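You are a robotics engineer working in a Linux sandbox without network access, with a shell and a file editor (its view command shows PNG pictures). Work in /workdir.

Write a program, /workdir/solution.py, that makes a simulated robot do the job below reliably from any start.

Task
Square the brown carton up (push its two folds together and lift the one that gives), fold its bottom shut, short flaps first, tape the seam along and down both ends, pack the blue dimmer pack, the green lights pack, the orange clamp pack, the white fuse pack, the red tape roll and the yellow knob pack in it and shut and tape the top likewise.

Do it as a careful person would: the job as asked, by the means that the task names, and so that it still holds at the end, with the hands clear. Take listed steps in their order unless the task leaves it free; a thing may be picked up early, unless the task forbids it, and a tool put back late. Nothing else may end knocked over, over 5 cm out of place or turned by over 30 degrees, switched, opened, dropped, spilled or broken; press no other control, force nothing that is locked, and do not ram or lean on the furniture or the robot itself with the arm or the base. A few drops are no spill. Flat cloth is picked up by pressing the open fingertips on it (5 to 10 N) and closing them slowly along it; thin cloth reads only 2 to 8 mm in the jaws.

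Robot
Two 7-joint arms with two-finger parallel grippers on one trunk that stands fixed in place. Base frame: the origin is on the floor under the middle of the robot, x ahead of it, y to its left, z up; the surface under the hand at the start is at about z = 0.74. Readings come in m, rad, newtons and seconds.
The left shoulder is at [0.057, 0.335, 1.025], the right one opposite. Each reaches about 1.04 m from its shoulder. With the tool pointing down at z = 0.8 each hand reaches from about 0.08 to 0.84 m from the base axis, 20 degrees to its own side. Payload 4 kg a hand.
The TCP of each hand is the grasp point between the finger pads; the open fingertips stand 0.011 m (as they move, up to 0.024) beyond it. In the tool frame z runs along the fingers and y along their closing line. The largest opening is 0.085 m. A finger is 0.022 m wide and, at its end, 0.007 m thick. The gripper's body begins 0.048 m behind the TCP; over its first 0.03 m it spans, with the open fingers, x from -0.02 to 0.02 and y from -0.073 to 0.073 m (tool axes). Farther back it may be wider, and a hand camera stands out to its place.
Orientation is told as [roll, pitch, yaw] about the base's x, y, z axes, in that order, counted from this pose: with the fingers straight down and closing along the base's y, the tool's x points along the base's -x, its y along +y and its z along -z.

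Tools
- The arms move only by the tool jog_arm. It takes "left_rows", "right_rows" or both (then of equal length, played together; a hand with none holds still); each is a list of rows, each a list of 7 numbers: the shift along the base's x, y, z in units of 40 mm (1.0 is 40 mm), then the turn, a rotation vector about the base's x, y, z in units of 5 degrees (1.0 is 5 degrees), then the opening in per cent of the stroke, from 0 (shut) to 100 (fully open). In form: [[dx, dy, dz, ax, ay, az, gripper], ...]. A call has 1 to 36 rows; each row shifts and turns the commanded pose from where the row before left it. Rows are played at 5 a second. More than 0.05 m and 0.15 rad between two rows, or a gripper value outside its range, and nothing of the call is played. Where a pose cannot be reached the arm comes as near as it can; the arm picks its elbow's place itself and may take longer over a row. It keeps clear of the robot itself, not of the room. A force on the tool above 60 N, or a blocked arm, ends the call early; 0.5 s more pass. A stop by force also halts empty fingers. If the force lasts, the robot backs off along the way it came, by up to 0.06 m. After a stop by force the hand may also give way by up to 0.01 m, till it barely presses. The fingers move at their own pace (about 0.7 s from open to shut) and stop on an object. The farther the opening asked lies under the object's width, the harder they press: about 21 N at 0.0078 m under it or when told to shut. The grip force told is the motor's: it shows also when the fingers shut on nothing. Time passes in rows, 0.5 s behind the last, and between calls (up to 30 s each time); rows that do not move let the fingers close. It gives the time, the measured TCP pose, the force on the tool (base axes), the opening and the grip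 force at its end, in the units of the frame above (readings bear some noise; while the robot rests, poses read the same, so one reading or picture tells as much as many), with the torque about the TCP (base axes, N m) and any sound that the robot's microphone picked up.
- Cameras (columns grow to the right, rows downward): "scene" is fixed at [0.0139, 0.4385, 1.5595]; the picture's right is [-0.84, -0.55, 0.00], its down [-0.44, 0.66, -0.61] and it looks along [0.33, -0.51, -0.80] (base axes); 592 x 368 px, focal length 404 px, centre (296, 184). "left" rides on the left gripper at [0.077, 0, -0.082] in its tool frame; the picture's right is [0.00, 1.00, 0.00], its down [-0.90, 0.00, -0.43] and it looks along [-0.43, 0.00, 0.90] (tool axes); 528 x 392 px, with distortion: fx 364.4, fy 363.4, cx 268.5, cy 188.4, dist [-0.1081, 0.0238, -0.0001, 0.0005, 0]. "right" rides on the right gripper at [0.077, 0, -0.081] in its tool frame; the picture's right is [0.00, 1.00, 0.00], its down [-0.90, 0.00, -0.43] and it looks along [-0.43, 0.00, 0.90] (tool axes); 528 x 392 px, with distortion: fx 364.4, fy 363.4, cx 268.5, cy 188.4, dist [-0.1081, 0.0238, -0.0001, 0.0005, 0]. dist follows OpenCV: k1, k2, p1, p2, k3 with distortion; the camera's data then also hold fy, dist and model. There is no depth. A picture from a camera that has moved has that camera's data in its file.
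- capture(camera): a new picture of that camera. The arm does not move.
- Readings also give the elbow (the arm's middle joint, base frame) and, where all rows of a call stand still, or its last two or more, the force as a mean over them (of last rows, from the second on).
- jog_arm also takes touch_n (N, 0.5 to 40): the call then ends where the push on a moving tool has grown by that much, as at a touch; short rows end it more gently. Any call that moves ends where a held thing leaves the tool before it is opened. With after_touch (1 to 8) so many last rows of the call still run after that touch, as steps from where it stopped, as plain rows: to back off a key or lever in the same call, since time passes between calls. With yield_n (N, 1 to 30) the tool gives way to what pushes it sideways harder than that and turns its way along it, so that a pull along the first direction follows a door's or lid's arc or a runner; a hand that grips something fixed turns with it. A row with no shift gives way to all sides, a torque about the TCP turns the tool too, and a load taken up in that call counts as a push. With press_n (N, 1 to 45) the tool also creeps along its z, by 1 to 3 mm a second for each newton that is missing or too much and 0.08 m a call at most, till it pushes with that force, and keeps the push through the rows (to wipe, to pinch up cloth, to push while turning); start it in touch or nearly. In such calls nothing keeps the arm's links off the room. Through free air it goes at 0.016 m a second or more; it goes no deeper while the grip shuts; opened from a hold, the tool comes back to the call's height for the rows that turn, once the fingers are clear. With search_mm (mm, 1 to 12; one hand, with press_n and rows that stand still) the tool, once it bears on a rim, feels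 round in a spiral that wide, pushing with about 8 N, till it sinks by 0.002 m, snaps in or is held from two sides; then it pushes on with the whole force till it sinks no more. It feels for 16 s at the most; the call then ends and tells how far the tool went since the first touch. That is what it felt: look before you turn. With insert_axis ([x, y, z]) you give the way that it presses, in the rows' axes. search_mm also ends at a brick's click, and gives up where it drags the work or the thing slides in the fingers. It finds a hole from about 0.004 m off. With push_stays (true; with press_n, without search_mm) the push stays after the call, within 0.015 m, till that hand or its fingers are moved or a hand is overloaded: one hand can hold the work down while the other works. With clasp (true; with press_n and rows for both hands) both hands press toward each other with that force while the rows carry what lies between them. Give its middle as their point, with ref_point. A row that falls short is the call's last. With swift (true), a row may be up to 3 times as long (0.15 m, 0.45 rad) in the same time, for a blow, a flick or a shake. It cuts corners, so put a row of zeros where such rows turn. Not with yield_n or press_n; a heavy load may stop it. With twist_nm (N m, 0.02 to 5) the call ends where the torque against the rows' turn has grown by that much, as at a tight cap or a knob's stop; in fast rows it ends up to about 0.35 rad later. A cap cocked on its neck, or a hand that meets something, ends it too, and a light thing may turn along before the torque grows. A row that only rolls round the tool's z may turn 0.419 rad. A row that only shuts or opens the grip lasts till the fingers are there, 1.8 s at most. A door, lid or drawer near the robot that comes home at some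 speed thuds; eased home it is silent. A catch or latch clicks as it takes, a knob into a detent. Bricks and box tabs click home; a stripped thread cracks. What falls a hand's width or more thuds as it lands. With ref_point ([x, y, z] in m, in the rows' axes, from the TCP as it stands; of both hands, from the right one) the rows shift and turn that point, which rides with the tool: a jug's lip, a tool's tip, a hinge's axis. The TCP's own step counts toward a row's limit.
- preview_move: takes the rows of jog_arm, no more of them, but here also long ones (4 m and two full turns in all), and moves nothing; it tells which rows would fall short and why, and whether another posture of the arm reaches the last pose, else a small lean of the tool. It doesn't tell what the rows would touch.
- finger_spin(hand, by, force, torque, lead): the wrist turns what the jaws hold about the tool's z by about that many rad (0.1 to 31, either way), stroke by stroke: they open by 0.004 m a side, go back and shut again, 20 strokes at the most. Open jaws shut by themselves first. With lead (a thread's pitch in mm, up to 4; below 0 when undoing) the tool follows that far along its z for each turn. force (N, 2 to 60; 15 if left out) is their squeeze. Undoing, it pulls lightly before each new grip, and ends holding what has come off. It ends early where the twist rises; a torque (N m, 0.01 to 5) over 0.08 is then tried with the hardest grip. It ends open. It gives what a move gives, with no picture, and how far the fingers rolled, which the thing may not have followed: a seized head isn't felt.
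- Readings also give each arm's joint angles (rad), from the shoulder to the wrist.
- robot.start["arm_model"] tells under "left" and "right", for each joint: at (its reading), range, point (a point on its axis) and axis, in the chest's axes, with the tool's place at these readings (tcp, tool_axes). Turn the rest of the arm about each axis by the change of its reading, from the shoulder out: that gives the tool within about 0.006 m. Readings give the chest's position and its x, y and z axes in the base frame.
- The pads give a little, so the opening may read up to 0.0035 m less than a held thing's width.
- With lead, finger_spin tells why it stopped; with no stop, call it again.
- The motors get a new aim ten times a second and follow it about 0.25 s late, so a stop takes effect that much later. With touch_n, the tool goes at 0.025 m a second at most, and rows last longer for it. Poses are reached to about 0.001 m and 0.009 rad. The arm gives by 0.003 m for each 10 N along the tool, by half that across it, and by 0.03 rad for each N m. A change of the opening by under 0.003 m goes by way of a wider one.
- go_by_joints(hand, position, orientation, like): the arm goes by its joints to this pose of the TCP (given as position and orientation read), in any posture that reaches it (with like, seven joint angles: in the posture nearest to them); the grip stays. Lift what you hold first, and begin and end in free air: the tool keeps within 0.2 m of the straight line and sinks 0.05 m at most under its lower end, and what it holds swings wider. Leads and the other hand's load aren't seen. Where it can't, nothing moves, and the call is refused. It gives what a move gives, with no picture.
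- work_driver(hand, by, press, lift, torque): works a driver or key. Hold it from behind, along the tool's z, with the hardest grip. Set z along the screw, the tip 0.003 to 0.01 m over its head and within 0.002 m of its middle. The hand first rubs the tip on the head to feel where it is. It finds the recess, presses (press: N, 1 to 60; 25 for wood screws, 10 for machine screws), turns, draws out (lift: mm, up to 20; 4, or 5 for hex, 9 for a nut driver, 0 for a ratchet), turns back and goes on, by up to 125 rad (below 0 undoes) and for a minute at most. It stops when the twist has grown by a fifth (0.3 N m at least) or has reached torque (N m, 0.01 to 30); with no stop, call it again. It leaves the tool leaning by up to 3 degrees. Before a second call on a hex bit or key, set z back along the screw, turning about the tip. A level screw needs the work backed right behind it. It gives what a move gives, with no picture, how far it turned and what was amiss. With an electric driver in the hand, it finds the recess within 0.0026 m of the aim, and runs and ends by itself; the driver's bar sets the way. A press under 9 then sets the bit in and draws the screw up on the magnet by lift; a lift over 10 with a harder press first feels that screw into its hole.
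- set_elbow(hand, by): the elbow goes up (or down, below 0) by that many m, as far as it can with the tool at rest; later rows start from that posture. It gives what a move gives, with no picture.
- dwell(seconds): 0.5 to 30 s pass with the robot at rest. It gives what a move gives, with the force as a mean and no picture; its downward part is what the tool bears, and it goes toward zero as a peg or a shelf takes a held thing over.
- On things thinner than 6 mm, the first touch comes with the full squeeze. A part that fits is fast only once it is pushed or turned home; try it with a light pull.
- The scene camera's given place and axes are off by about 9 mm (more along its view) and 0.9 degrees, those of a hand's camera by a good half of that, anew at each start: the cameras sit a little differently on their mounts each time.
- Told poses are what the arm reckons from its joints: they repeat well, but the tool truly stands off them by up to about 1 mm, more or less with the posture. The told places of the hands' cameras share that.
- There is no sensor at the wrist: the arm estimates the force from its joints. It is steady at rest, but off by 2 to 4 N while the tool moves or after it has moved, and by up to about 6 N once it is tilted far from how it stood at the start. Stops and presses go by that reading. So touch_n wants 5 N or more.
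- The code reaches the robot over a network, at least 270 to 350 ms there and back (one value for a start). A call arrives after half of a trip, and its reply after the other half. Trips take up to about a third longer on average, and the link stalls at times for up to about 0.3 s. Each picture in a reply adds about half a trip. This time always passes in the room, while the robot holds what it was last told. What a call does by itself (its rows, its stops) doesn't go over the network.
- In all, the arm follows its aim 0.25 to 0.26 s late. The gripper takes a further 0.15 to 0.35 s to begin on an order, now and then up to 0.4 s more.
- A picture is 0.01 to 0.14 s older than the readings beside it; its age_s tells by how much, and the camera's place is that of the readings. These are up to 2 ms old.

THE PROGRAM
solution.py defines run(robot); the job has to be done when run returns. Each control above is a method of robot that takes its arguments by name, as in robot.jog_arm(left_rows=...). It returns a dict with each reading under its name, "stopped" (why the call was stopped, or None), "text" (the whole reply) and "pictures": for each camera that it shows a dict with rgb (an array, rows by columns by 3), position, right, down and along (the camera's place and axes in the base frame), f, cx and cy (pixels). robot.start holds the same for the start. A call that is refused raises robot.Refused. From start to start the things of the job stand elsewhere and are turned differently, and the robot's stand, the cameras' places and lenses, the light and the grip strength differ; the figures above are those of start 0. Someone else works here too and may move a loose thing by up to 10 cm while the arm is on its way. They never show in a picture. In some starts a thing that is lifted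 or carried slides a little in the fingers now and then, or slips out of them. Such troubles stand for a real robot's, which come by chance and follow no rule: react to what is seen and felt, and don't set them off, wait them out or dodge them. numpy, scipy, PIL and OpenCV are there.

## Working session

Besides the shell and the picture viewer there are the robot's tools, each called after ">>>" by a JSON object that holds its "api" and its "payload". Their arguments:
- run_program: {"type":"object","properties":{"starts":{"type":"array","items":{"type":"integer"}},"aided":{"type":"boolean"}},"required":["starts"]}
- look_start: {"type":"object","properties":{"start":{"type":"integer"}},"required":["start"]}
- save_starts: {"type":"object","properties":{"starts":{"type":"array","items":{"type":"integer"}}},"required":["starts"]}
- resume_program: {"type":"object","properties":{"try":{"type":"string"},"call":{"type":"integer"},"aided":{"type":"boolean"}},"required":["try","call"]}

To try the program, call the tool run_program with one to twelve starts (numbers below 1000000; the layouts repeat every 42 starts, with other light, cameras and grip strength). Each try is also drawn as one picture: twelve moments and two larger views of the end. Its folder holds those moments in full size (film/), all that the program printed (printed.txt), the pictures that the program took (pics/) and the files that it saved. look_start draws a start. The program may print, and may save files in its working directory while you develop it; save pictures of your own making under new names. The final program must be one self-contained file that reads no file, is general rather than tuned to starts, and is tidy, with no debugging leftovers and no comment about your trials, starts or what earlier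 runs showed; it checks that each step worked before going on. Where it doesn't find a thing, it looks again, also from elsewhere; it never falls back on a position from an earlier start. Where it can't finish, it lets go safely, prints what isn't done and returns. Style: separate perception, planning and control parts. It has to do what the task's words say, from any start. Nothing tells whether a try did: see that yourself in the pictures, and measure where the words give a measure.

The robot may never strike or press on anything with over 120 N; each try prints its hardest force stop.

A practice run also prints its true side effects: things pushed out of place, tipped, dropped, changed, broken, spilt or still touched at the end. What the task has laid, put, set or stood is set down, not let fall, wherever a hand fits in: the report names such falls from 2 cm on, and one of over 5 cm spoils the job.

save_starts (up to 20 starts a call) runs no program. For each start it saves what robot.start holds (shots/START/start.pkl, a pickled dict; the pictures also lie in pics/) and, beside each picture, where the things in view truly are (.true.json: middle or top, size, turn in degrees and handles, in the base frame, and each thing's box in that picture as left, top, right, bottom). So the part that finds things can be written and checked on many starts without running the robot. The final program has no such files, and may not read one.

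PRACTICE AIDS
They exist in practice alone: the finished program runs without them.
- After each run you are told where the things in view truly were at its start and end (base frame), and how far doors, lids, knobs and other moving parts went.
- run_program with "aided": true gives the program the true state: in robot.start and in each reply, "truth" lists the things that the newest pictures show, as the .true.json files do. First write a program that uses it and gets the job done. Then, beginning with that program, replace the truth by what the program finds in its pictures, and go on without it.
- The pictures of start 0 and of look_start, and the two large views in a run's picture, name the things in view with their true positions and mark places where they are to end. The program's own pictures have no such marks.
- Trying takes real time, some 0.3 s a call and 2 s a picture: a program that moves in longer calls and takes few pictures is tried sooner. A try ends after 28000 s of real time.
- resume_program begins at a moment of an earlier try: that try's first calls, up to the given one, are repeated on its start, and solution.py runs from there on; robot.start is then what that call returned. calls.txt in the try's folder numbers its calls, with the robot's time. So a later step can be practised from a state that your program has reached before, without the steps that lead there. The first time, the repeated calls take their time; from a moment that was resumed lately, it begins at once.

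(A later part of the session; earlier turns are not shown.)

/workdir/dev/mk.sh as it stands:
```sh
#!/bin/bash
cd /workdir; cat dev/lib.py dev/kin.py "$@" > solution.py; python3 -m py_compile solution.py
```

>>> {"api": "run_program", "payload": {"starts": [66,67,68,69,70,71,72,73,74,75,87,107], "aided": true}}

```text
start 66: the program ran to its end; ended at 426 s after 119 calls; force stops 0; side effects: none; picture: runs/055_start66/film.png
truly, at the start (base frame, m): brown carton middle [0.352, -0.248, 0.742], turned -90.0 degrees; blue dimmer pack middle [0.519, 0.088, 0.771], turned -89.0 degrees; brown carton inside top [0.308, -0.249, 0.813], turned -90.0 degrees; green lights pack middle [0.518, -0.018, 0.771], turned -93.0 degrees; orange clamp pack middle [0.419, 0.089, 0.766], turned -94.0 degrees; white fuse pack middle [0.418, -0.017, 0.762], turned -87.0 degrees; red tape roll middle [0.321, 0.09, 0.76], turned -91.0 degrees; yellow knob pack middle [0.32, -0.016, 0.765], turned -95.0 degrees; goods board middle [0.418, 0.037, 0.745], turned -91.0 degrees; blue tape gun middle [0.41, -0.627, 0.769], turned 3.0 degrees; brown carton back top flap middle [0.44, -0.388, 0.751], turned to 0.0 degrees (shut 90.0, open 0.0); carton leaflet middle [0.667, -0.314, 0.873], turned -88.0 degrees; brown carton back wall middle [0.353, -0.388, 0.751], turned to 178.0 degrees (shut 90.0, open 0.0); brown carton back bottom flap middle [0.267, -0.389, 0.751], turned to 0.0 degrees (shut 90.0, open 0.0); brown carton front top flap middle [0.438, -0.248, 0.742], turned to 0.0 degrees (shut 90.0, open 0.0); brown carton left wall middle [0.352, -0.218, 0.748], turned to 2.0 degrees (shut 90.0, open 0.0)
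truly, at the end (base frame, m): brown carton middle [0.359, -0.157, 0.861], turned -142.0 degrees; blue dimmer pack middle [0.519, 0.088, 0.771], turned -89.0 degrees; brown carton inside top [0.403, -0.214, 0.906], turned -142.0 degrees; green lights pack middle [0.518, -0.018, 0.771], turned -93.0 degrees; orange clamp pack middle [0.419, 0.089, 0.766], turned -94.0 degrees; white fuse pack middle [0.418, -0.017, 0.762], turned -87.0 degrees; red tape roll middle [0.321, 0.09, 0.76], turned -91.0 degrees; yellow knob pack middle [0.32, -0.016, 0.765], turned -95.0 degrees; blue t-shirt middle [0.652, 0.283, 0.788], its own corners (two of the hem, then the upper outer ends) [[0.644, 0.378, 0.748], [0.671, 0.273, 0.746], [0.523, 0.364, 0.756], [0.712, 0.353, 0.745]], the middle of its top edge [0.62, 0.173, 0.748], 12% lying open; grey laundry basket middle [0.63, 0.275, 0.785], turned -180.0 degrees; blue tape gun middle [0.355, -0.376, 0.789], turned 168.0 degrees
truly, parts that move: brown carton back top flap turns from 90 (shut) to 0 (open) degrees: 0 at the start, -0.3 to 0.7 on the way, -0.3 at the end; brown carton back wall turns from 90 (shut) to 0 (open) degrees: 178 at the start, 45 to 178 on the way, 90.8 at the end; brown carton back bottom flap turns from 90 (shut) to 0 (open) degrees: 0 at the start, -22.3 to 90.3 on the way, 90.1 at the end; brown carton front top flap turns from 90 (shut) to 0 (open) degrees: 0 at the start, 0 to 1.3 on the way, 1 at the end; brown carton left wall turns from 90 (shut) to 0 (open) degrees: 2 at the start, 2 to 135 on the way, 89.2 at the end; brown carton left top flap turns from 90 (shut) to 0 (open) degrees: 0 at the start, 0 to 0 on the way, -0 at the end; brown carton left bottom flap turns from 90 (shut) to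 0 (open) degrees: 0 at the start, 0 to 90 on the way, 90 at the end; brown carton front bottom flap turns from 90 (shut) to 0 (open) degrees: 0 at the start, -21.4 to 90.4 on the way, 90.4 at the end

start 67: the simulator could not run this start; take another

start 68: the program ran to its end; ended at 358 s after 111 calls; force stops 0; side effects: none; picture: runs/055_start68/film.png
truly, at the start (base frame, m): brown carton middle [0.479, -0.071, 0.742], turned -70.0 degrees; blue dimmer pack middle [0.59, 0.242, 0.771], turned -88.0 degrees; brown carton inside top [0.438, -0.086, 0.813], turned -70.0 degrees; green lights pack middle [0.59, 0.136, 0.771], turned -92.0 degrees; orange clamp pack middle [0.49, 0.242, 0.766], turned -93.0 degrees; white fuse pack middle [0.49, 0.136, 0.762], turned -86.0 degrees; red tape roll middle [0.392, 0.242, 0.76], turned -90.0 degrees; yellow knob pack middle [0.392, 0.136, 0.765], turned -94.0 degrees; brown carton back wall middle [0.528, -0.202, 0.751], turned to 178.0 degrees (shut 90.0, open 0.0); brown carton back bottom flap middle [0.447, -0.232, 0.751], turned to 0.0 degrees (shut 90.0, open 0.0); brown carton back top flap middle [0.609, -0.171, 0.751], turned to 0.0 degrees (shut 90.0, open 0.0); brown carton front bottom flap middle [0.398, -0.101, 0.742], turned to 0.0 degrees (shut 90.0, open 0.0); brown carton left wall middle [0.469, -0.042, 0.748], turned to 2.0 degrees (shut 90.0, open 0.0); brown carton left bottom flap middle [0.392, -0.071, 0.748], turned to 0.0 degrees (shut 90.0, open 0.0); goods board middle [0.49, 0.19, 0.745], turned -90.0 degrees; brown carton front top flap middle [0.56, -0.04, 0.742], turned to 0.0 degrees (shut 90.0, open 0.0)
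truly, at the end (base frame, m): brown carton middle [0.364, -0.03, 0.861], turned -148.0 degrees; blue dimmer pack middle [0.59, 0.242, 0.771], turned -88.0 degrees; brown carton inside top [0.401, -0.091, 0.906], turned -148.0 degrees; green lights pack middle [0.59, 0.136, 0.771], turned -92.0 degrees; orange clamp pack middle [0.49, 0.242, 0.766], turned -93.0 degrees; white fuse pack middle [0.49, 0.136, 0.762], turned -86.0 degrees; red tape roll middle [0.392, 0.242, 0.76], turned -90.0 degrees; yellow knob pack middle [0.392, 0.136, 0.765], turned -94.0 degrees
truly, parts that move: brown carton back wall turns from 90 (shut) to 0 (open) degrees: 178 at the start, 45 to 178 on the way, 92.8 at the end; brown carton back bottom flap turns from 90 (shut) to 0 (open) degrees: 0 at the start, -20.2 to 47.5 on the way, 44.7 at the end; brown carton back top flap turns from 90 (shut) to 0 (open) degrees: 0 at the start, -0.5 to 0.8 on the way, -0.1 at the end; brown carton front bottom flap turns from 90 (shut) to 0 (open) degrees: 0 at the start, -20.7 to 46.5 on the way, 40.3 at the end; brown carton left wall turns from 90 (shut) to 0 (open) degrees: 2 at the start, 2 to 135 on the way, 87.2 at the end; brown carton left bottom flap turns from 90 (shut) to 0 (open) degrees: 0 at the start, 0 to 94.2 on the way, 88.4 at the end; brown carton front top flap turns from 90 (shut) to 0 (open) degrees: 0 at the start, -0.3 to 0.8 on the way, 0.8 at the end; brown carton left top flap turns from 90 (shut) to 0 (open) degrees: 0 at the start, 0 to 0 on the way, 0 at the end

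start 69: the program ran to its end; ended at 400 s after 124 calls; force stops 0; side effects: none; picture: runs/055_start69/film.png
truly, at the start (base frame, m): brown carton middle [0.406, -0.246, 0.742], turned -102.0 degrees; blue dimmer pack middle [0.336, 0.248, 0.771], turned 1.0 degrees; brown carton inside top [0.363, -0.237, 0.813], turned -102.0 degrees; green lights pack middle [0.442, 0.245, 0.771], turned -3.0 degrees; orange clamp pack middle [0.333, 0.148, 0.766], turned -4.0 degrees; white fuse pack middle [0.439, 0.145, 0.762], turned 3.0 degrees; yellow knob pack middle [0.437, 0.047, 0.765], turned -5.0 degrees; goods board middle [0.385, 0.146, 0.745], turned -1.0 degrees; brown carton left top flap middle [0.493, -0.233, 0.748], turned to 0.0 degrees (shut 90.0, open 0.0); brown carton front top flap middle [0.491, -0.263, 0.742], turned to 0.0 degrees (shut 90.0, open 0.0); carton leaflet middle [0.695, -0.309, 0.873], turned -91.0 degrees; brown carton left wall middle [0.412, -0.216, 0.748], turned to 2.0 degrees (shut 90.0, open 0.0); blue t-shirt middle [0.702, 0.284, 0.788], its own corners (two of the hem, then the upper outer ends) [[0.694, 0.378, 0.748], [0.721, 0.273, 0.746], [0.573, 0.364, 0.756], [0.762, 0.353, 0.745]], the middle of its top edge [0.67, 0.173, 0.748], 12% lying open; grey laundry basket middle [0.68, 0.275, 0.785], turned -180.0 degrees; brown carton back top flap middle [0.463, -0.4, 0.751], turned to 0.0 degrees (shut 90.0, open 0.0); brown carton back wall middle [0.378, -0.383, 0.751], turned to 178.0 degrees (shut 90.0, open 0.0)
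truly, at the end (base frame, m): brown carton middle [0.333, -0.099, 0.861], turned -114.0 degrees; blue dimmer pack middle [0.336, 0.248, 0.771], turned 1.0 degrees; brown carton inside top [0.399, -0.128, 0.906], turned -114.0 degrees; green lights pack middle [0.442, 0.245, 0.771], turned -3.0 degrees; orange clamp pack middle [0.333, 0.148, 0.766], turned -4.0 degrees; white fuse pack middle [0.439, 0.145, 0.762], turned 3.0 degrees; red tape roll middle [0.331, 0.05, 0.76], turned -1.0 degrees; yellow knob pack middle [0.437, 0.047, 0.765], turned -5.0 degrees; blue tape gun middle [0.411, -0.682, 0.769], turned 7.0 degrees; brown carton right wall middle [0.356, -0.224, 0.861], turned to 87.6 degrees (shut 90.0, open 0.0); brown carton right bottom flap middle [0.372, -0.192, 0.909], turned to 89.4 degrees (shut 90.0, open 0.0); goods board middle [0.385, 0.146, 0.745], turned -1.0 degrees
truly, parts that move: brown carton left top flap turns from 90 (shut) to 0 (open) degrees: 0 at the start, 0 to 0 on the way, 0 at the end; brown carton front top flap turns from 90 (shut) to 0 (open) degrees: 0 at the start, 0 to 1 on the way, 0.4 at the end; brown carton left wall turns from 90 (shut) to 0 (open) degrees: 2 at the start, 2 to 135 on the way, 87.6 at the end; brown carton back top flap turns from 90 (shut) to 0 (open) degrees: 0 at the start, -0.5 to 0.9 on the way, 0.9 at the end; brown carton back wall turns from 90 (shut) to 0 (open) degrees: 178 at the start, 45 to 178 on the way, 92.4 at the end; brown carton back bottom flap turns from 90 (shut) to 0 (open) degrees: 0 at the start, -20.8 to 47.9 on the way, 47.9 at the end; brown carton right wall turns from 90 (shut) to 0 (open) degrees: 2 at the start, 2 to 135 on the way, 87.6 at the end; brown carton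 right bottom flap turns from 90 (shut) to 0 (open) degrees: -0 at the start, -0 to 93.4 on the way, 89.4 at the end

start 70: the program ran to its end; ended at 434 s after 128 calls; force stops 0; side effects: none; picture: runs/055_start70/film.png
truly, at the start (base frame, m): brown carton middle [0.395, -0.293, 0.742], turned -78.0 degrees; blue dimmer pack middle [0.499, 0.085, 0.771], turned -94.0 degrees; brown carton inside top [0.351, -0.303, 0.813], turned -78.0 degrees; green lights pack middle [0.487, -0.021, 0.771], turned -98.0 degrees; orange clamp pack middle [0.4, 0.096, 0.766], turned -99.0 degrees; white fuse pack middle [0.388, -0.01, 0.762], turned -92.0 degrees; red tape roll middle [0.302, 0.107, 0.76], turned -96.0 degrees; yellow knob pack middle [0.291, 0.002, 0.765], turned -100.0 degrees; brown carton back top flap middle [0.508, -0.413, 0.751], turned to 0.0 degrees (shut 90.0, open 0.0); goods board middle [0.394, 0.044, 0.745], turned -96.0 degrees; brown carton back wall middle [0.423, -0.43, 0.751], turned to 178.0 degrees (shut 90.0, open 0.0); brown carton back bottom flap middle [0.339, -0.448, 0.751], turned to 0.0 degrees (shut 90.0, open 0.0); brown carton front top flap middle [0.479, -0.276, 0.742], turned to 0.0 degrees (shut 90.0, open 0.0); carton leaflet middle [0.66, -0.245, 0.873], turned -90.0 degrees; brown carton left top flap middle [0.469, -0.247, 0.748], turned to 0.0 degrees (shut 90.0, open 0.0); brown carton left wall middle [0.388, -0.264, 0.748], turned to 2.0 degrees (shut 90.0, open 0.0)
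truly, at the end (base frame, m): brown carton middle [0.372, -0.128, 0.861], turned -144.0 degrees; blue dimmer pack middle [0.499, 0.085, 0.771], turned -94.0 degrees; brown carton inside top [0.414, -0.185, 0.906], turned -144.0 degrees; green lights pack middle [0.487, -0.021, 0.771], turned -98.0 degrees; orange clamp pack middle [0.4, 0.096, 0.766], turned -99.0 degrees; white fuse pack middle [0.388, -0.01, 0.762], turned -92.0 degrees; red tape roll middle [0.302, 0.107, 0.76], turned -96.0 degrees; yellow knob pack middle [0.291, 0.002, 0.765], turned -100.0 degrees; blue t-shirt middle [0.652, 0.333, 0.788], its own corners (two of the hem, then the upper outer ends) [[0.644, 0.428, 0.748], [0.671, 0.323, 0.746], [0.523, 0.414, 0.756], [0.712, 0.403, 0.745]], the middle of its top edge [0.62, 0.223, 0.748], 12% lying open; grey laundry basket middle [0.63, 0.325, 0.785], turned -180.0 degrees
truly, parts that move: brown carton back top flap turns from 90 (shut) to 0 (open) degrees: 0 at the start, -0.6 to 0.1 on the way, 0.1 at the end; brown carton back wall turns from 90 (shut) to 0 (open) degrees: 178 at the start, 45 to 178 on the way, 92.7 at the end; brown carton back bottom flap turns from 90 (shut) to 0 (open) degrees: 0 at the start, -21.6 to 90.3 on the way, 90.1 at the end; brown carton front top flap turns from 90 (shut) to 0 (open) degrees: 0 at the start, 0 to 1.3 on the way, 1.1 at the end; brown carton left top flap turns from 90 (shut) to 0 (open) degrees: 0 at the start, 0 to 0 on the way, -0 at the end; brown carton left wall turns from 90 (shut) to 0 (open) degrees: 2 at the start, 2 to 135.1 on the way, 87.3 at the end; brown carton front bottom flap turns from 90 (shut) to 0 (open) degrees: 0 at the start, -20.4 to 90.4 on the way, 90.4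 at the end; brown carton left bottom flap turns from 90 (shut) to 0 (open) degrees: 0 at the start, 0 to 90.6 on the way, 90 at the end

start 71: the program ran to its end; ended at 439 s after 125 calls; force stops 0; side effects: ct gun is still touched; picture: runs/055_start71/film.png
truly, at the start (base frame, m): brown carton middle [0.453, -0.179, 0.742], turned -105.0 degrees; blue dimmer pack middle [0.586, 0.146, 0.771], turned -88.0 degrees; brown carton inside top [0.41, -0.167, 0.813], turned -105.0 degrees; green lights pack middle [0.586, 0.04, 0.771], turned -92.0 degrees; orange clamp pack middle [0.486, 0.146, 0.766], turned -93.0 degrees; white fuse pack middle [0.486, 0.04, 0.762], turned -86.0 degrees; red tape roll middle [0.388, 0.147, 0.76], turned -90.0 degrees; yellow knob pack middle [0.388, 0.041, 0.765], turned -94.0 degrees; brown carton back top flap middle [0.5, -0.336, 0.751], turned to 0.0 degrees (shut 90.0, open 0.0); brown carton back wall middle [0.417, -0.314, 0.751], turned to 178.0 degrees (shut 90.0, open 0.0); goods board middle [0.486, 0.094, 0.745], turned -90.0 degrees; carton leaflet middle [0.749, -0.243, 0.873], turned -94.0 degrees; brown carton front top flap middle [0.537, -0.201, 0.742], turned to 0.0 degrees (shut 90.0, open 0.0); brown carton left top flap middle [0.541, -0.171, 0.748], turned to 0.0 degrees (shut 90.0, open 0.0); brown carton back bottom flap middle [0.334, -0.291, 0.751], turned to 0.0 degrees (shut 90.0, open 0.0); brown carton left wall middle [0.461, -0.15, 0.748], turned to 2.0 degrees (shut 90.0, open 0.0)
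truly, at the end (base frame, m): brown carton middle [0.446, -0.082, 0.861], turned -154.0 degrees; blue dimmer pack middle [0.586, 0.146, 0.771], turned -88.0 degrees; brown carton inside top [0.477, -0.147, 0.906], turned -154.0 degrees; green lights pack middle [0.586, 0.04, 0.771], turned -92.0 degrees; orange clamp pack middle [0.486, 0.146, 0.766], turned -93.0 degrees; white fuse pack middle [0.486, 0.04, 0.762], turned -86.0 degrees; red tape roll middle [0.388, 0.147, 0.76], turned -90.0 degrees; yellow knob pack middle [0.388, 0.041, 0.765], turned -94.0 degrees
truly, parts that move: brown carton back top flap turns from 90 (shut) to 0 (open) degrees: 0 at the start, -0.6 to 0.4 on the way, -0.6 at the end; brown carton back wall turns from 90 (shut) to 0 (open) degrees: 178 at the start, 45 to 178 on the way, 90.4 at the end; brown carton front top flap turns from 90 (shut) to 0 (open) degrees: 0 at the start, 0 to 2 on the way, 1.2 at the end; brown carton left top flap turns from 90 (shut) to 0 (open) degrees: 0 at the start, 0 to 0 on the way, -0 at the end; brown carton back bottom flap turns from 90 (shut) to 0 (open) degrees: 0 at the start, -21.5 to 90.3 on the way, 90.1 at the end; brown carton left wall turns from 90 (shut) to 0 (open) degrees: 2 at the start, 2 to 135 on the way, 89.6 at the end; brown carton left bottom flap turns from 90 (shut) to 0 (open) degrees: 0 at the start, 0 to 90 on the way, 90 at the end; brown carton front bottom flap turns from 90 (shut) to 0 (open) degrees: 0 at the start, -20.8 to 90.3 on the way, 90.3 at the end

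start 72: the program ran to its end; ended at 432 s after 137 calls; force stops 0; side effects: none; picture: runs/055_start72/film.png
truly, at the start (base frame, m): brown carton middle [0.418, -0.084, 0.742], turned -90.0 degrees; blue dimmer pack middle [0.49, 0.192, 0.771], turned -88.0 degrees; brown carton inside top [0.373, -0.084, 0.814], turned -90.0 degrees; green lights pack middle [0.49, 0.086, 0.771], turned -92.0 degrees; orange clamp pack middle [0.39, 0.192, 0.766], turned -93.0 degrees; white fuse pack middle [0.39, 0.086, 0.762], turned -86.0 degrees; red tape roll middle [0.292, 0.192, 0.76], turned -90.0 degrees; yellow knob pack middle [0.292, 0.086, 0.765], turned -94.0 degrees; carton leaflet middle [0.66, -0.195, 0.873], turned -90.0 degrees; brown carton back top flap middle [0.504, -0.224, 0.751], turned to 0.0 degrees (shut 90.0, open 0.0); brown carton back wall middle [0.418, -0.224, 0.751], turned to 178.0 degrees (shut 90.0, open 0.0); brown carton front top flap middle [0.504, -0.084, 0.742], turned to -0.0 degrees (shut 90.0, open 0.0); brown carton left top flap middle [0.5, -0.054, 0.748], turned to 0.0 degrees (shut 90.0, open 0.0); brown carton left wall middle [0.418, -0.054, 0.748], turned to 2.0 degrees (shut 90.0, open 0.0); brown carton back bottom flap middle [0.331, -0.224, 0.751], turned to 0.0 degrees (shut 90.0, open 0.0); goods board middle [0.39, 0.14, 0.745], turned -90.0 degrees
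truly, at the end (base frame, m): brown carton middle [0.382, -0.06, 0.861], turned -140.0 degrees; blue dimmer pack middle [0.49, 0.192, 0.771], turned -88.0 degrees; brown carton inside top [0.428, -0.115, 0.906], turned -140.0 degrees; green lights pack middle [0.49, 0.086, 0.771], turned -92.0 degrees; orange clamp pack middle [0.39, 0.192, 0.766], turned -93.0 degrees; white fuse pack middle [0.39, 0.086, 0.762], turned -86.0 degrees; red tape roll middle [0.292, 0.192, 0.76], turned -90.0 degrees; yellow knob pack middle [0.292, 0.086, 0.765], turned -94.0 degrees; brown carton right bottom flap middle [0.375, -0.16, 0.908], turned to 90.2 degrees (shut 90.0, open 0.0); brown carton right wall middle [0.347, -0.182, 0.861], turned to 87.6 degrees (shut 90.0, open 0.0); brown carton back bottom flap middle [0.447, -0.147, 0.912], turned to 90.1 degrees (shut 90.0, open 0.0); brown carton left bottom flap middle [0.476, -0.074, 0.908], turned to 90.0 degrees (shut 90.0, open 0.0); brown carton left wall middle [0.504, -0.052, 0.861], turned to 87.6 degrees (shut 90.0, open 0.0); brown carton front bottom flap middle [0.405, -0.087, 0.912], turned to 90.4 degrees (shut 90.0, open 0.0); brown carton back wall middle [0.469, -0.174, 0.861], turned to 92.4 degrees (shut 90.0, open 0.0); brown carton right top flap middle [0.347, -0.182, 0.779], turned to 0.3 degrees (shut 90.0, open 0.0)
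truly, parts that move: brown carton back top flap turns from 90 (shut) to 0 (open) degrees: 0 at the start, -0.1 to 1 on the way, 1 at the end; brown carton back wall turns from 90 (shut) to 0 (open) degrees: 178 at the start, 45 to 178 on the way, 92.4 at the end; brown carton front top flap turns from 90 (shut) to 0 (open) degrees: -0 at the start, -0 to 1.2 on the way, 0.8 at the end; brown carton left top flap turns from 90 (shut) to 0 (open) degrees: 0 at the start, 0 to 0 on the way, 0 at the end; brown carton left wall turns from 90 (shut) to 0 (open) degrees: 2 at the start, 2 to 135 on the way, 87.6 at the end; brown carton back bottom flap turns from 90 (shut) to 0 (open) degrees: 0 at the start, -21.3 to 90.3 on the way, 90.1 at the end; brown carton left bottom flap turns from 90 (shut) to 0 (open) degrees: 0 at the start, 0 to 92.7 on the way, 90 at the end; brown carton front bottom flap turns from 90 (shut) to 0 (open) degrees: -0 at the start, -21.1 to 90.4 on the way, 90.4 at the end

start 73: the program ran to its end; ended at 430 s after 118 calls; force stops 0; side effects: none; picture: runs/055_start73/film.png
truly, at the start (base frame, m): brown carton middle [0.341, -0.068, 0.742], turned -100.0 degrees; blue dimmer pack middle [0.48, 0.24, 0.771], turned -89.0 degrees; brown carton inside top [0.297, -0.06, 0.813], turned -100.0 degrees; green lights pack middle [0.479, 0.134, 0.771], turned -93.0 degrees; orange clamp pack middle [0.38, 0.242, 0.766], turned -94.0 degrees; white fuse pack middle [0.379, 0.136, 0.762], turned -87.0 degrees; yellow knob pack middle [0.281, 0.137, 0.765], turned -95.0 degrees; carton leaflet middle [0.654, -0.159, 0.873], turned -93.0 degrees; brown carton left top flap middle [0.427, -0.054, 0.748],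 turned to 0.0 degrees (shut 90.0, open 0.0); brown carton front top flap middle [0.425, -0.084, 0.742], turned to 0.0 degrees (shut 90.0, open 0.0); brown carton back top flap middle [0.4, -0.222, 0.751], turned to 0.0 degrees (shut 90.0, open 0.0); goods board middle [0.379, 0.19, 0.745], turned -91.0 degrees; brown carton left wall middle [0.346, -0.039, 0.748], turned to 2.0 degrees (shut 90.0, open 0.0); blue t-shirt middle [0.653, 0.433, 0.788], its own corners (two of the hem, then the upper outer ends) [[0.644, 0.527, 0.748], [0.672, 0.423, 0.746], [0.523, 0.513, 0.756], [0.712, 0.502, 0.745]], the middle of its top edge [0.62, 0.322, 0.748], 12% lying open; grey laundry basket middle [0.63, 0.425, 0.785], turned 180.0 degrees; brown carton back wall middle [0.315, -0.206, 0.751], turned to 178.0 degrees (shut 90.0, open 0.0)
truly, at the end (base frame, m): brown carton middle [0.388, -0.007, 0.861], turned -141.0 degrees; blue dimmer pack middle [0.48, 0.24, 0.771], turned -89.0 degrees; brown carton inside top [0.433, -0.063, 0.906], turned -141.0 degrees; green lights pack middle [0.479, 0.134, 0.771], turned -93.0 degrees; orange clamp pack middle [0.38, 0.242, 0.766], turned -94.0 degrees; white fuse pack middle [0.379, 0.136, 0.762], turned -87.0 degrees; red tape roll middle [0.282, 0.243, 0.76], turned -91.0 degrees; yellow knob pack middle [0.281, 0.137, 0.765], turned -95.0 degrees; blue tape gun middle [0.361, -0.59, 0.769], turned 24.0 degrees; brown carton right bottom flap middle [0.381, -0.107, 0.909], turned to 88.3 degrees (shut 90.0, open 0.0); goods board middle [0.379, 0.19, 0.745], turned -91.0 degrees; brown carton back bottom flap middle [0.458, -0.102, 0.937], turned to 46.7 degrees (shut 90.0, open 0.0); brown carton right wall middle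 [0.352, -0.129, 0.861], turned to 87.9 degrees (shut 90.0, open 0.0); blue t-shirt middle [0.653, 0.433, 0.788], its own corners (two of the hem, then the upper outer ends) [[0.644, 0.527, 0.748], [0.672, 0.423, 0.746], [0.523, 0.513, 0.756], [0.712, 0.502, 0.745]], the middle of its top edge [0.62, 0.322, 0.748], 12% lying open; grey laundry basket middle [0.63, 0.425, 0.785], turned 180.0 degrees; brown carton front bottom flap middle [0.404, -0.027, 0.936], turned to 47.1 degrees (shut 90.0, open 0.0)
truly, parts that move: brown carton left top flap turns from 90 (shut) to 0 (open) degrees: 0 at the start, 0 to 0 on the way, -0 at the end; brown carton front top flap turns from 90 (shut) to 0 (open) degrees: 0 at the start, 0 to 0.6 on the way, 0.6 at the end; brown carton back top flap turns from 90 (shut) to 0 (open) degrees: 0 at the start, -0.2 to 0.8 on the way, 0.3 at the end; brown carton left wall turns from 90 (shut) to 0 (open) degrees: 2 at the start, 2 to 135 on the way, 87.9 at the end; brown carton back wall turns from 90 (shut) to 0 (open) degrees: 178 at the start, 45 to 178 on the way, 92.1 at the end; brown carton left bottom flap turns from 90 (shut) to 0 (open) degrees: 0 at the start, 0 to 93.5 on the way, 88.3 at the end; brown carton front bottom flap turns from 90 (shut) to 0 (open) degrees: 0 at the start, -20.8 to 47.1 on the way, 47.1 at the end; brown carton right top flap turns from 90 (shut) to 0 (open) degrees: -0 at the start, -0 to -0 on the way, 0 at the end

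start 74: the program ran to its end; ended at 380 s after 102 calls; force stops 0; side effects: none; picture: runs/055_start74/film.png
truly, at the start (base frame, m): brown carton middle [0.369, -0.173, 0.742], turned -106.0 degrees; blue dimmer pack middle [0.49, 0.142, 0.771], turned -88.0 degrees; brown carton inside top [0.326, -0.161, 0.813], turned -106.0 degrees; green lights pack middle [0.49, 0.036, 0.771], turned -92.0 degrees; orange clamp pack middle [0.39, 0.142, 0.766], turned -93.0 degrees; white fuse pack middle [0.39, 0.036, 0.762], turned -86.0 degrees; red tape roll middle [0.292, 0.142, 0.76], turned -90.0 degrees; yellow knob pack middle [0.292, 0.036, 0.765], turned -94.0 degrees; carton leaflet middle [0.671, -0.252, 0.873], turned -91.0 degrees; brown carton back top flap middle [0.414, -0.332, 0.751], turned to 0.0 degrees (shut 90.0, open 0.0); brown carton front top flap middle [0.452, -0.197, 0.742], turned to 0.0 degrees (shut 90.0, open 0.0); brown carton left top flap middle [0.456, -0.167, 0.748], turned to 0.0 degrees (shut 90.0, open 0.0); goods board middle [0.39, 0.09, 0.745], turned -90.0 degrees; blue t-shirt middle [0.652, 0.333, 0.788], its own corners (two of the hem, then the upper outer ends) [[0.644, 0.428, 0.748], [0.671, 0.323, 0.746], [0.523, 0.414, 0.756], [0.712, 0.403, 0.745]], the middle of its top edge [0.62, 0.223, 0.748], 12% lying open; brown carton back wall middle [0.331, -0.308, 0.751], turned to 178.0 degrees (shut 90.0, open 0.0); grey laundry basket middle [0.63, 0.325, 0.785], turned -180.0 degrees
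truly, at the end (base frame, m): brown carton middle [0.379, -0.113, 0.861], turned -144.0 degrees; blue dimmer pack middle [0.49, 0.142, 0.771], turned -88.0 degrees; brown carton inside top [0.421, -0.172, 0.906], turned -144.0 degrees; green lights pack middle [0.49, 0.036, 0.771], turned -92.0 degrees; orange clamp pack middle [0.39, 0.142, 0.766], turned -93.0 degrees; white fuse pack middle [0.39, 0.036, 0.762], turned -86.0 degrees; red tape roll middle [0.292, 0.142, 0.76], turned -90.0 degrees; yellow knob pack middle [0.292, 0.036, 0.765], turned -94.0 degrees; blue tape gun middle [0.353, -0.645, 0.769], turned 3.0 degrees
truly, parts that move: brown carton back top flap turns from 90 (shut) to 0 (open) degrees: 0 at the start, -0.2 to 1 on the way, 1 at the end; brown carton front top flap turns from 90 (shut) to 0 (open) degrees: 0 at the start, 0 to 0.7 on the way, 0.4 at the end; brown carton left top flap turns from 90 (shut) to 0 (open) degrees: 0 at the start, 0 to 0 on the way, 0 at the end; brown carton back wall turns from 90 (shut) to 0 (open) degrees: 178 at the start, 45 to 178 on the way, 91.5 at the end; brown carton back bottom flap turns from 90 (shut) to 0 (open) degrees: 0 at the start, -20.5 to 47.4 on the way, 47.4 at the end; brown carton left bottom flap turns from 90 (shut) to 0 (open) degrees: 0 at the start, 0 to 87.7 on the way, 87.7 at the end; brown carton left wall turns from 90 (shut) to 0 (open) degrees: 2 at the start, 2 to 135 on the way, 88.5 at the end; brown carton front bottom flap turns from 90 (shut) to 0 (open) degrees: 0 at the start, -21.2 to 45.1 on the way, 45.1 at the end

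start 75: the simulator could not run this start; take another

start 87: the simulator could not run this start; take another

start 107: the program ran to its end; ended at 448 s after 124 calls; force stops 0; side effects: none; picture: runs/055_start107/film.png
truly, at the start (base frame, m): brown carton middle [0.399, -0.15, 0.742], turned -89.0 degrees; blue dimmer pack middle [0.528, 0.193, 0.771], turned -86.0 degrees; brown carton inside top [0.354, -0.151, 0.813], turned -89.0 degrees; green lights pack middle [0.531, 0.087, 0.771], turned -90.0 degrees; orange clamp pack middle [0.428, 0.19, 0.766], turned -91.0 degrees; white fuse pack middle [0.431, 0.084, 0.762], turned -84.0 degrees; red tape roll middle [0.33, 0.187, 0.76], turned -88.0 degrees; yellow knob pack middle [0.333, 0.081, 0.765], turned -92.0 degrees; goods board middle [0.43, 0.138, 0.745], turned -88.0 degrees; brown carton back top flap middle [0.488, -0.289, 0.751], turned to 0.0 degrees (shut 90.0, open 0.0); brown carton back wall middle [0.401, -0.29, 0.751], turned to 178.0 degrees (shut 90.0, open 0.0); grey laundry basket middle [0.68, 0.375, 0.785], turned -180.0 degrees; blue t-shirt middle [0.702, 0.384, 0.788], its own corners (two of the hem, then the upper outer ends) [[0.694, 0.478, 0.748], [0.721, 0.373, 0.746], [0.573, 0.464, 0.756], [0.762, 0.453, 0.745]], the middle of its top edge [0.67, 0.273, 0.748], 12% lying open; carton leaflet middle [0.704, -0.201, 0.873], turned -90.0 degrees; brown carton front top flap middle [0.485, -0.149, 0.742], turned to 0.0 degrees (shut 90.0, open 0.0); brown carton back bottom flap middle [0.315, -0.292, 0.751], turned to 0.0 degrees (shut 90.0, open 0.0)
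truly, at the end (base frame, m): brown carton middle [0.42, -0.057, 0.861], turned -147.0 degrees; blue dimmer pack middle [0.528, 0.193, 0.771], turned -86.0 degrees; brown carton inside top [0.459, -0.117, 0.906], turned -147.0 degrees; green lights pack middle [0.531, 0.087, 0.771], turned -90.0 degrees; orange clamp pack middle [0.428, 0.19, 0.766], turned -91.0 degrees; white fuse pack middle [0.431, 0.084, 0.762], turned -84.0 degrees; red tape roll middle [0.33, 0.187, 0.76], turned -88.0 degrees; yellow knob pack middle [0.333, 0.081, 0.765], turned -92.0 degrees; blue tape gun middle [0.308, -0.355, 0.767], turned 150.0 degrees; goods board middle [0.43, 0.138, 0.745], turned -88.0 degrees
truly, parts that move: brown carton back top flap turns from 90 (shut) to 0 (open) degrees: 0 at the start, -0.5 to 1.3 on the way, -0.5 at the end; brown carton back wall turns from 90 (shut) to 0 (open) degrees: 178 at the start, 45 to 178 on the way, 90.6 at the end; brown carton front top flap turns from 90 (shut) to 0 (open) degrees: 0 at the start, -0.8 to 0.9 on the way, 0.4 at the end; brown carton back bottom flap turns from 90 (shut) to 0 (open) degrees: 0 at the start, -21.6 to 90.3 on the way, 90.1 at the end; brown carton left wall turns from 90 (shut) to 0 (open) degrees: 2 at the start, 2 to 135 on the way, 89.4 at the end; brown carton left bottom flap turns from 90 (shut) to 0 (open) degrees: 0 at the start, 0 to 90 on the way, 90 at the end; brown carton left top flap turns from 90 (shut) to 0 (open) degrees: 0 at the start, 0 to 0 on the way, -0 at the end; brown carton front bottom flap turns from 90 (shut) to 0 (open) degrees: 0 at the start, -19.7 to 90.4 on the way, 90.4 at the end
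```

```bash
cd /workdir && ls && ls runs | tail -30 && wc -l src/*.py && cat final.sh mk.sh dig.sh && cat last.txt drop.txt
```

```text
__pycache__
ck
dev
dig.sh
drop.txt
dry.sh
dryall.sh
final.sh
last.txt
mk.sh
old
pics
runs
shots
show.sh
solution.py
src
start0
tmp
051_start49
051_start50
051_start51
052_start52
052_start53
052_start54
052_start55
052_start56
052_start57
053_start52
054_start54
054_start58
054_start59
054_start60
054_start62
054_start63
054_start64
054_start65
055_start107
055_start66
055_start67
055_start68
055_start69
055_start70
055_start71
055_start72
055_start73
055_start74
055_start75
055_start87
   227 src/a_geometry.py
   391 src/b_planning.py
   317 src/c_moves.py
   195 src/d_control.py
   157 src/e1_pictures.py
   244 src/e2_models.py
    74 src/e3_seeing.py
   594 src/f_steps.py
   100 src/z_debug.py
  2299 total
#!/bin/bash
# builds the final solution
cd /workdir; cat src/[a-d]_*.py src/e[0-9]_*.py src/f_steps.py | grep -vE "^\s*(say|report)\(" > tmp/final.py
cp tmp/final.py ${1:-solution.py}; python3 -m py_compile tmp/final.py; grep -nE "\bsay\(|report\(|SPY|traceback" tmp/final.py; wc -l tmp/final.py
#!/bin/bash
# builds the development solution
cd /workdir; cat src/[a-d]_*.py src/e[0-9]_*.py src/f_steps.py dev/stub.py src/z_debug.py $1 > solution.py; python3 -m py_compile solution.py
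#!/bin/bash
# digest of runs: ./dig.sh 052 [pattern]
for d in /workdir/runs/$1*; do echo "== $(basename $d)"; grep -E "TROUBLE|Trying|cut short|FAILED|NOT |moved|TEXT|REFUSED|DONE|cost 100${2:+|$2}" $d/out.txt | cut -c1-${W:-190}; done
5
dict(gun=[1/14,1],above=0.9,halt=True)
```

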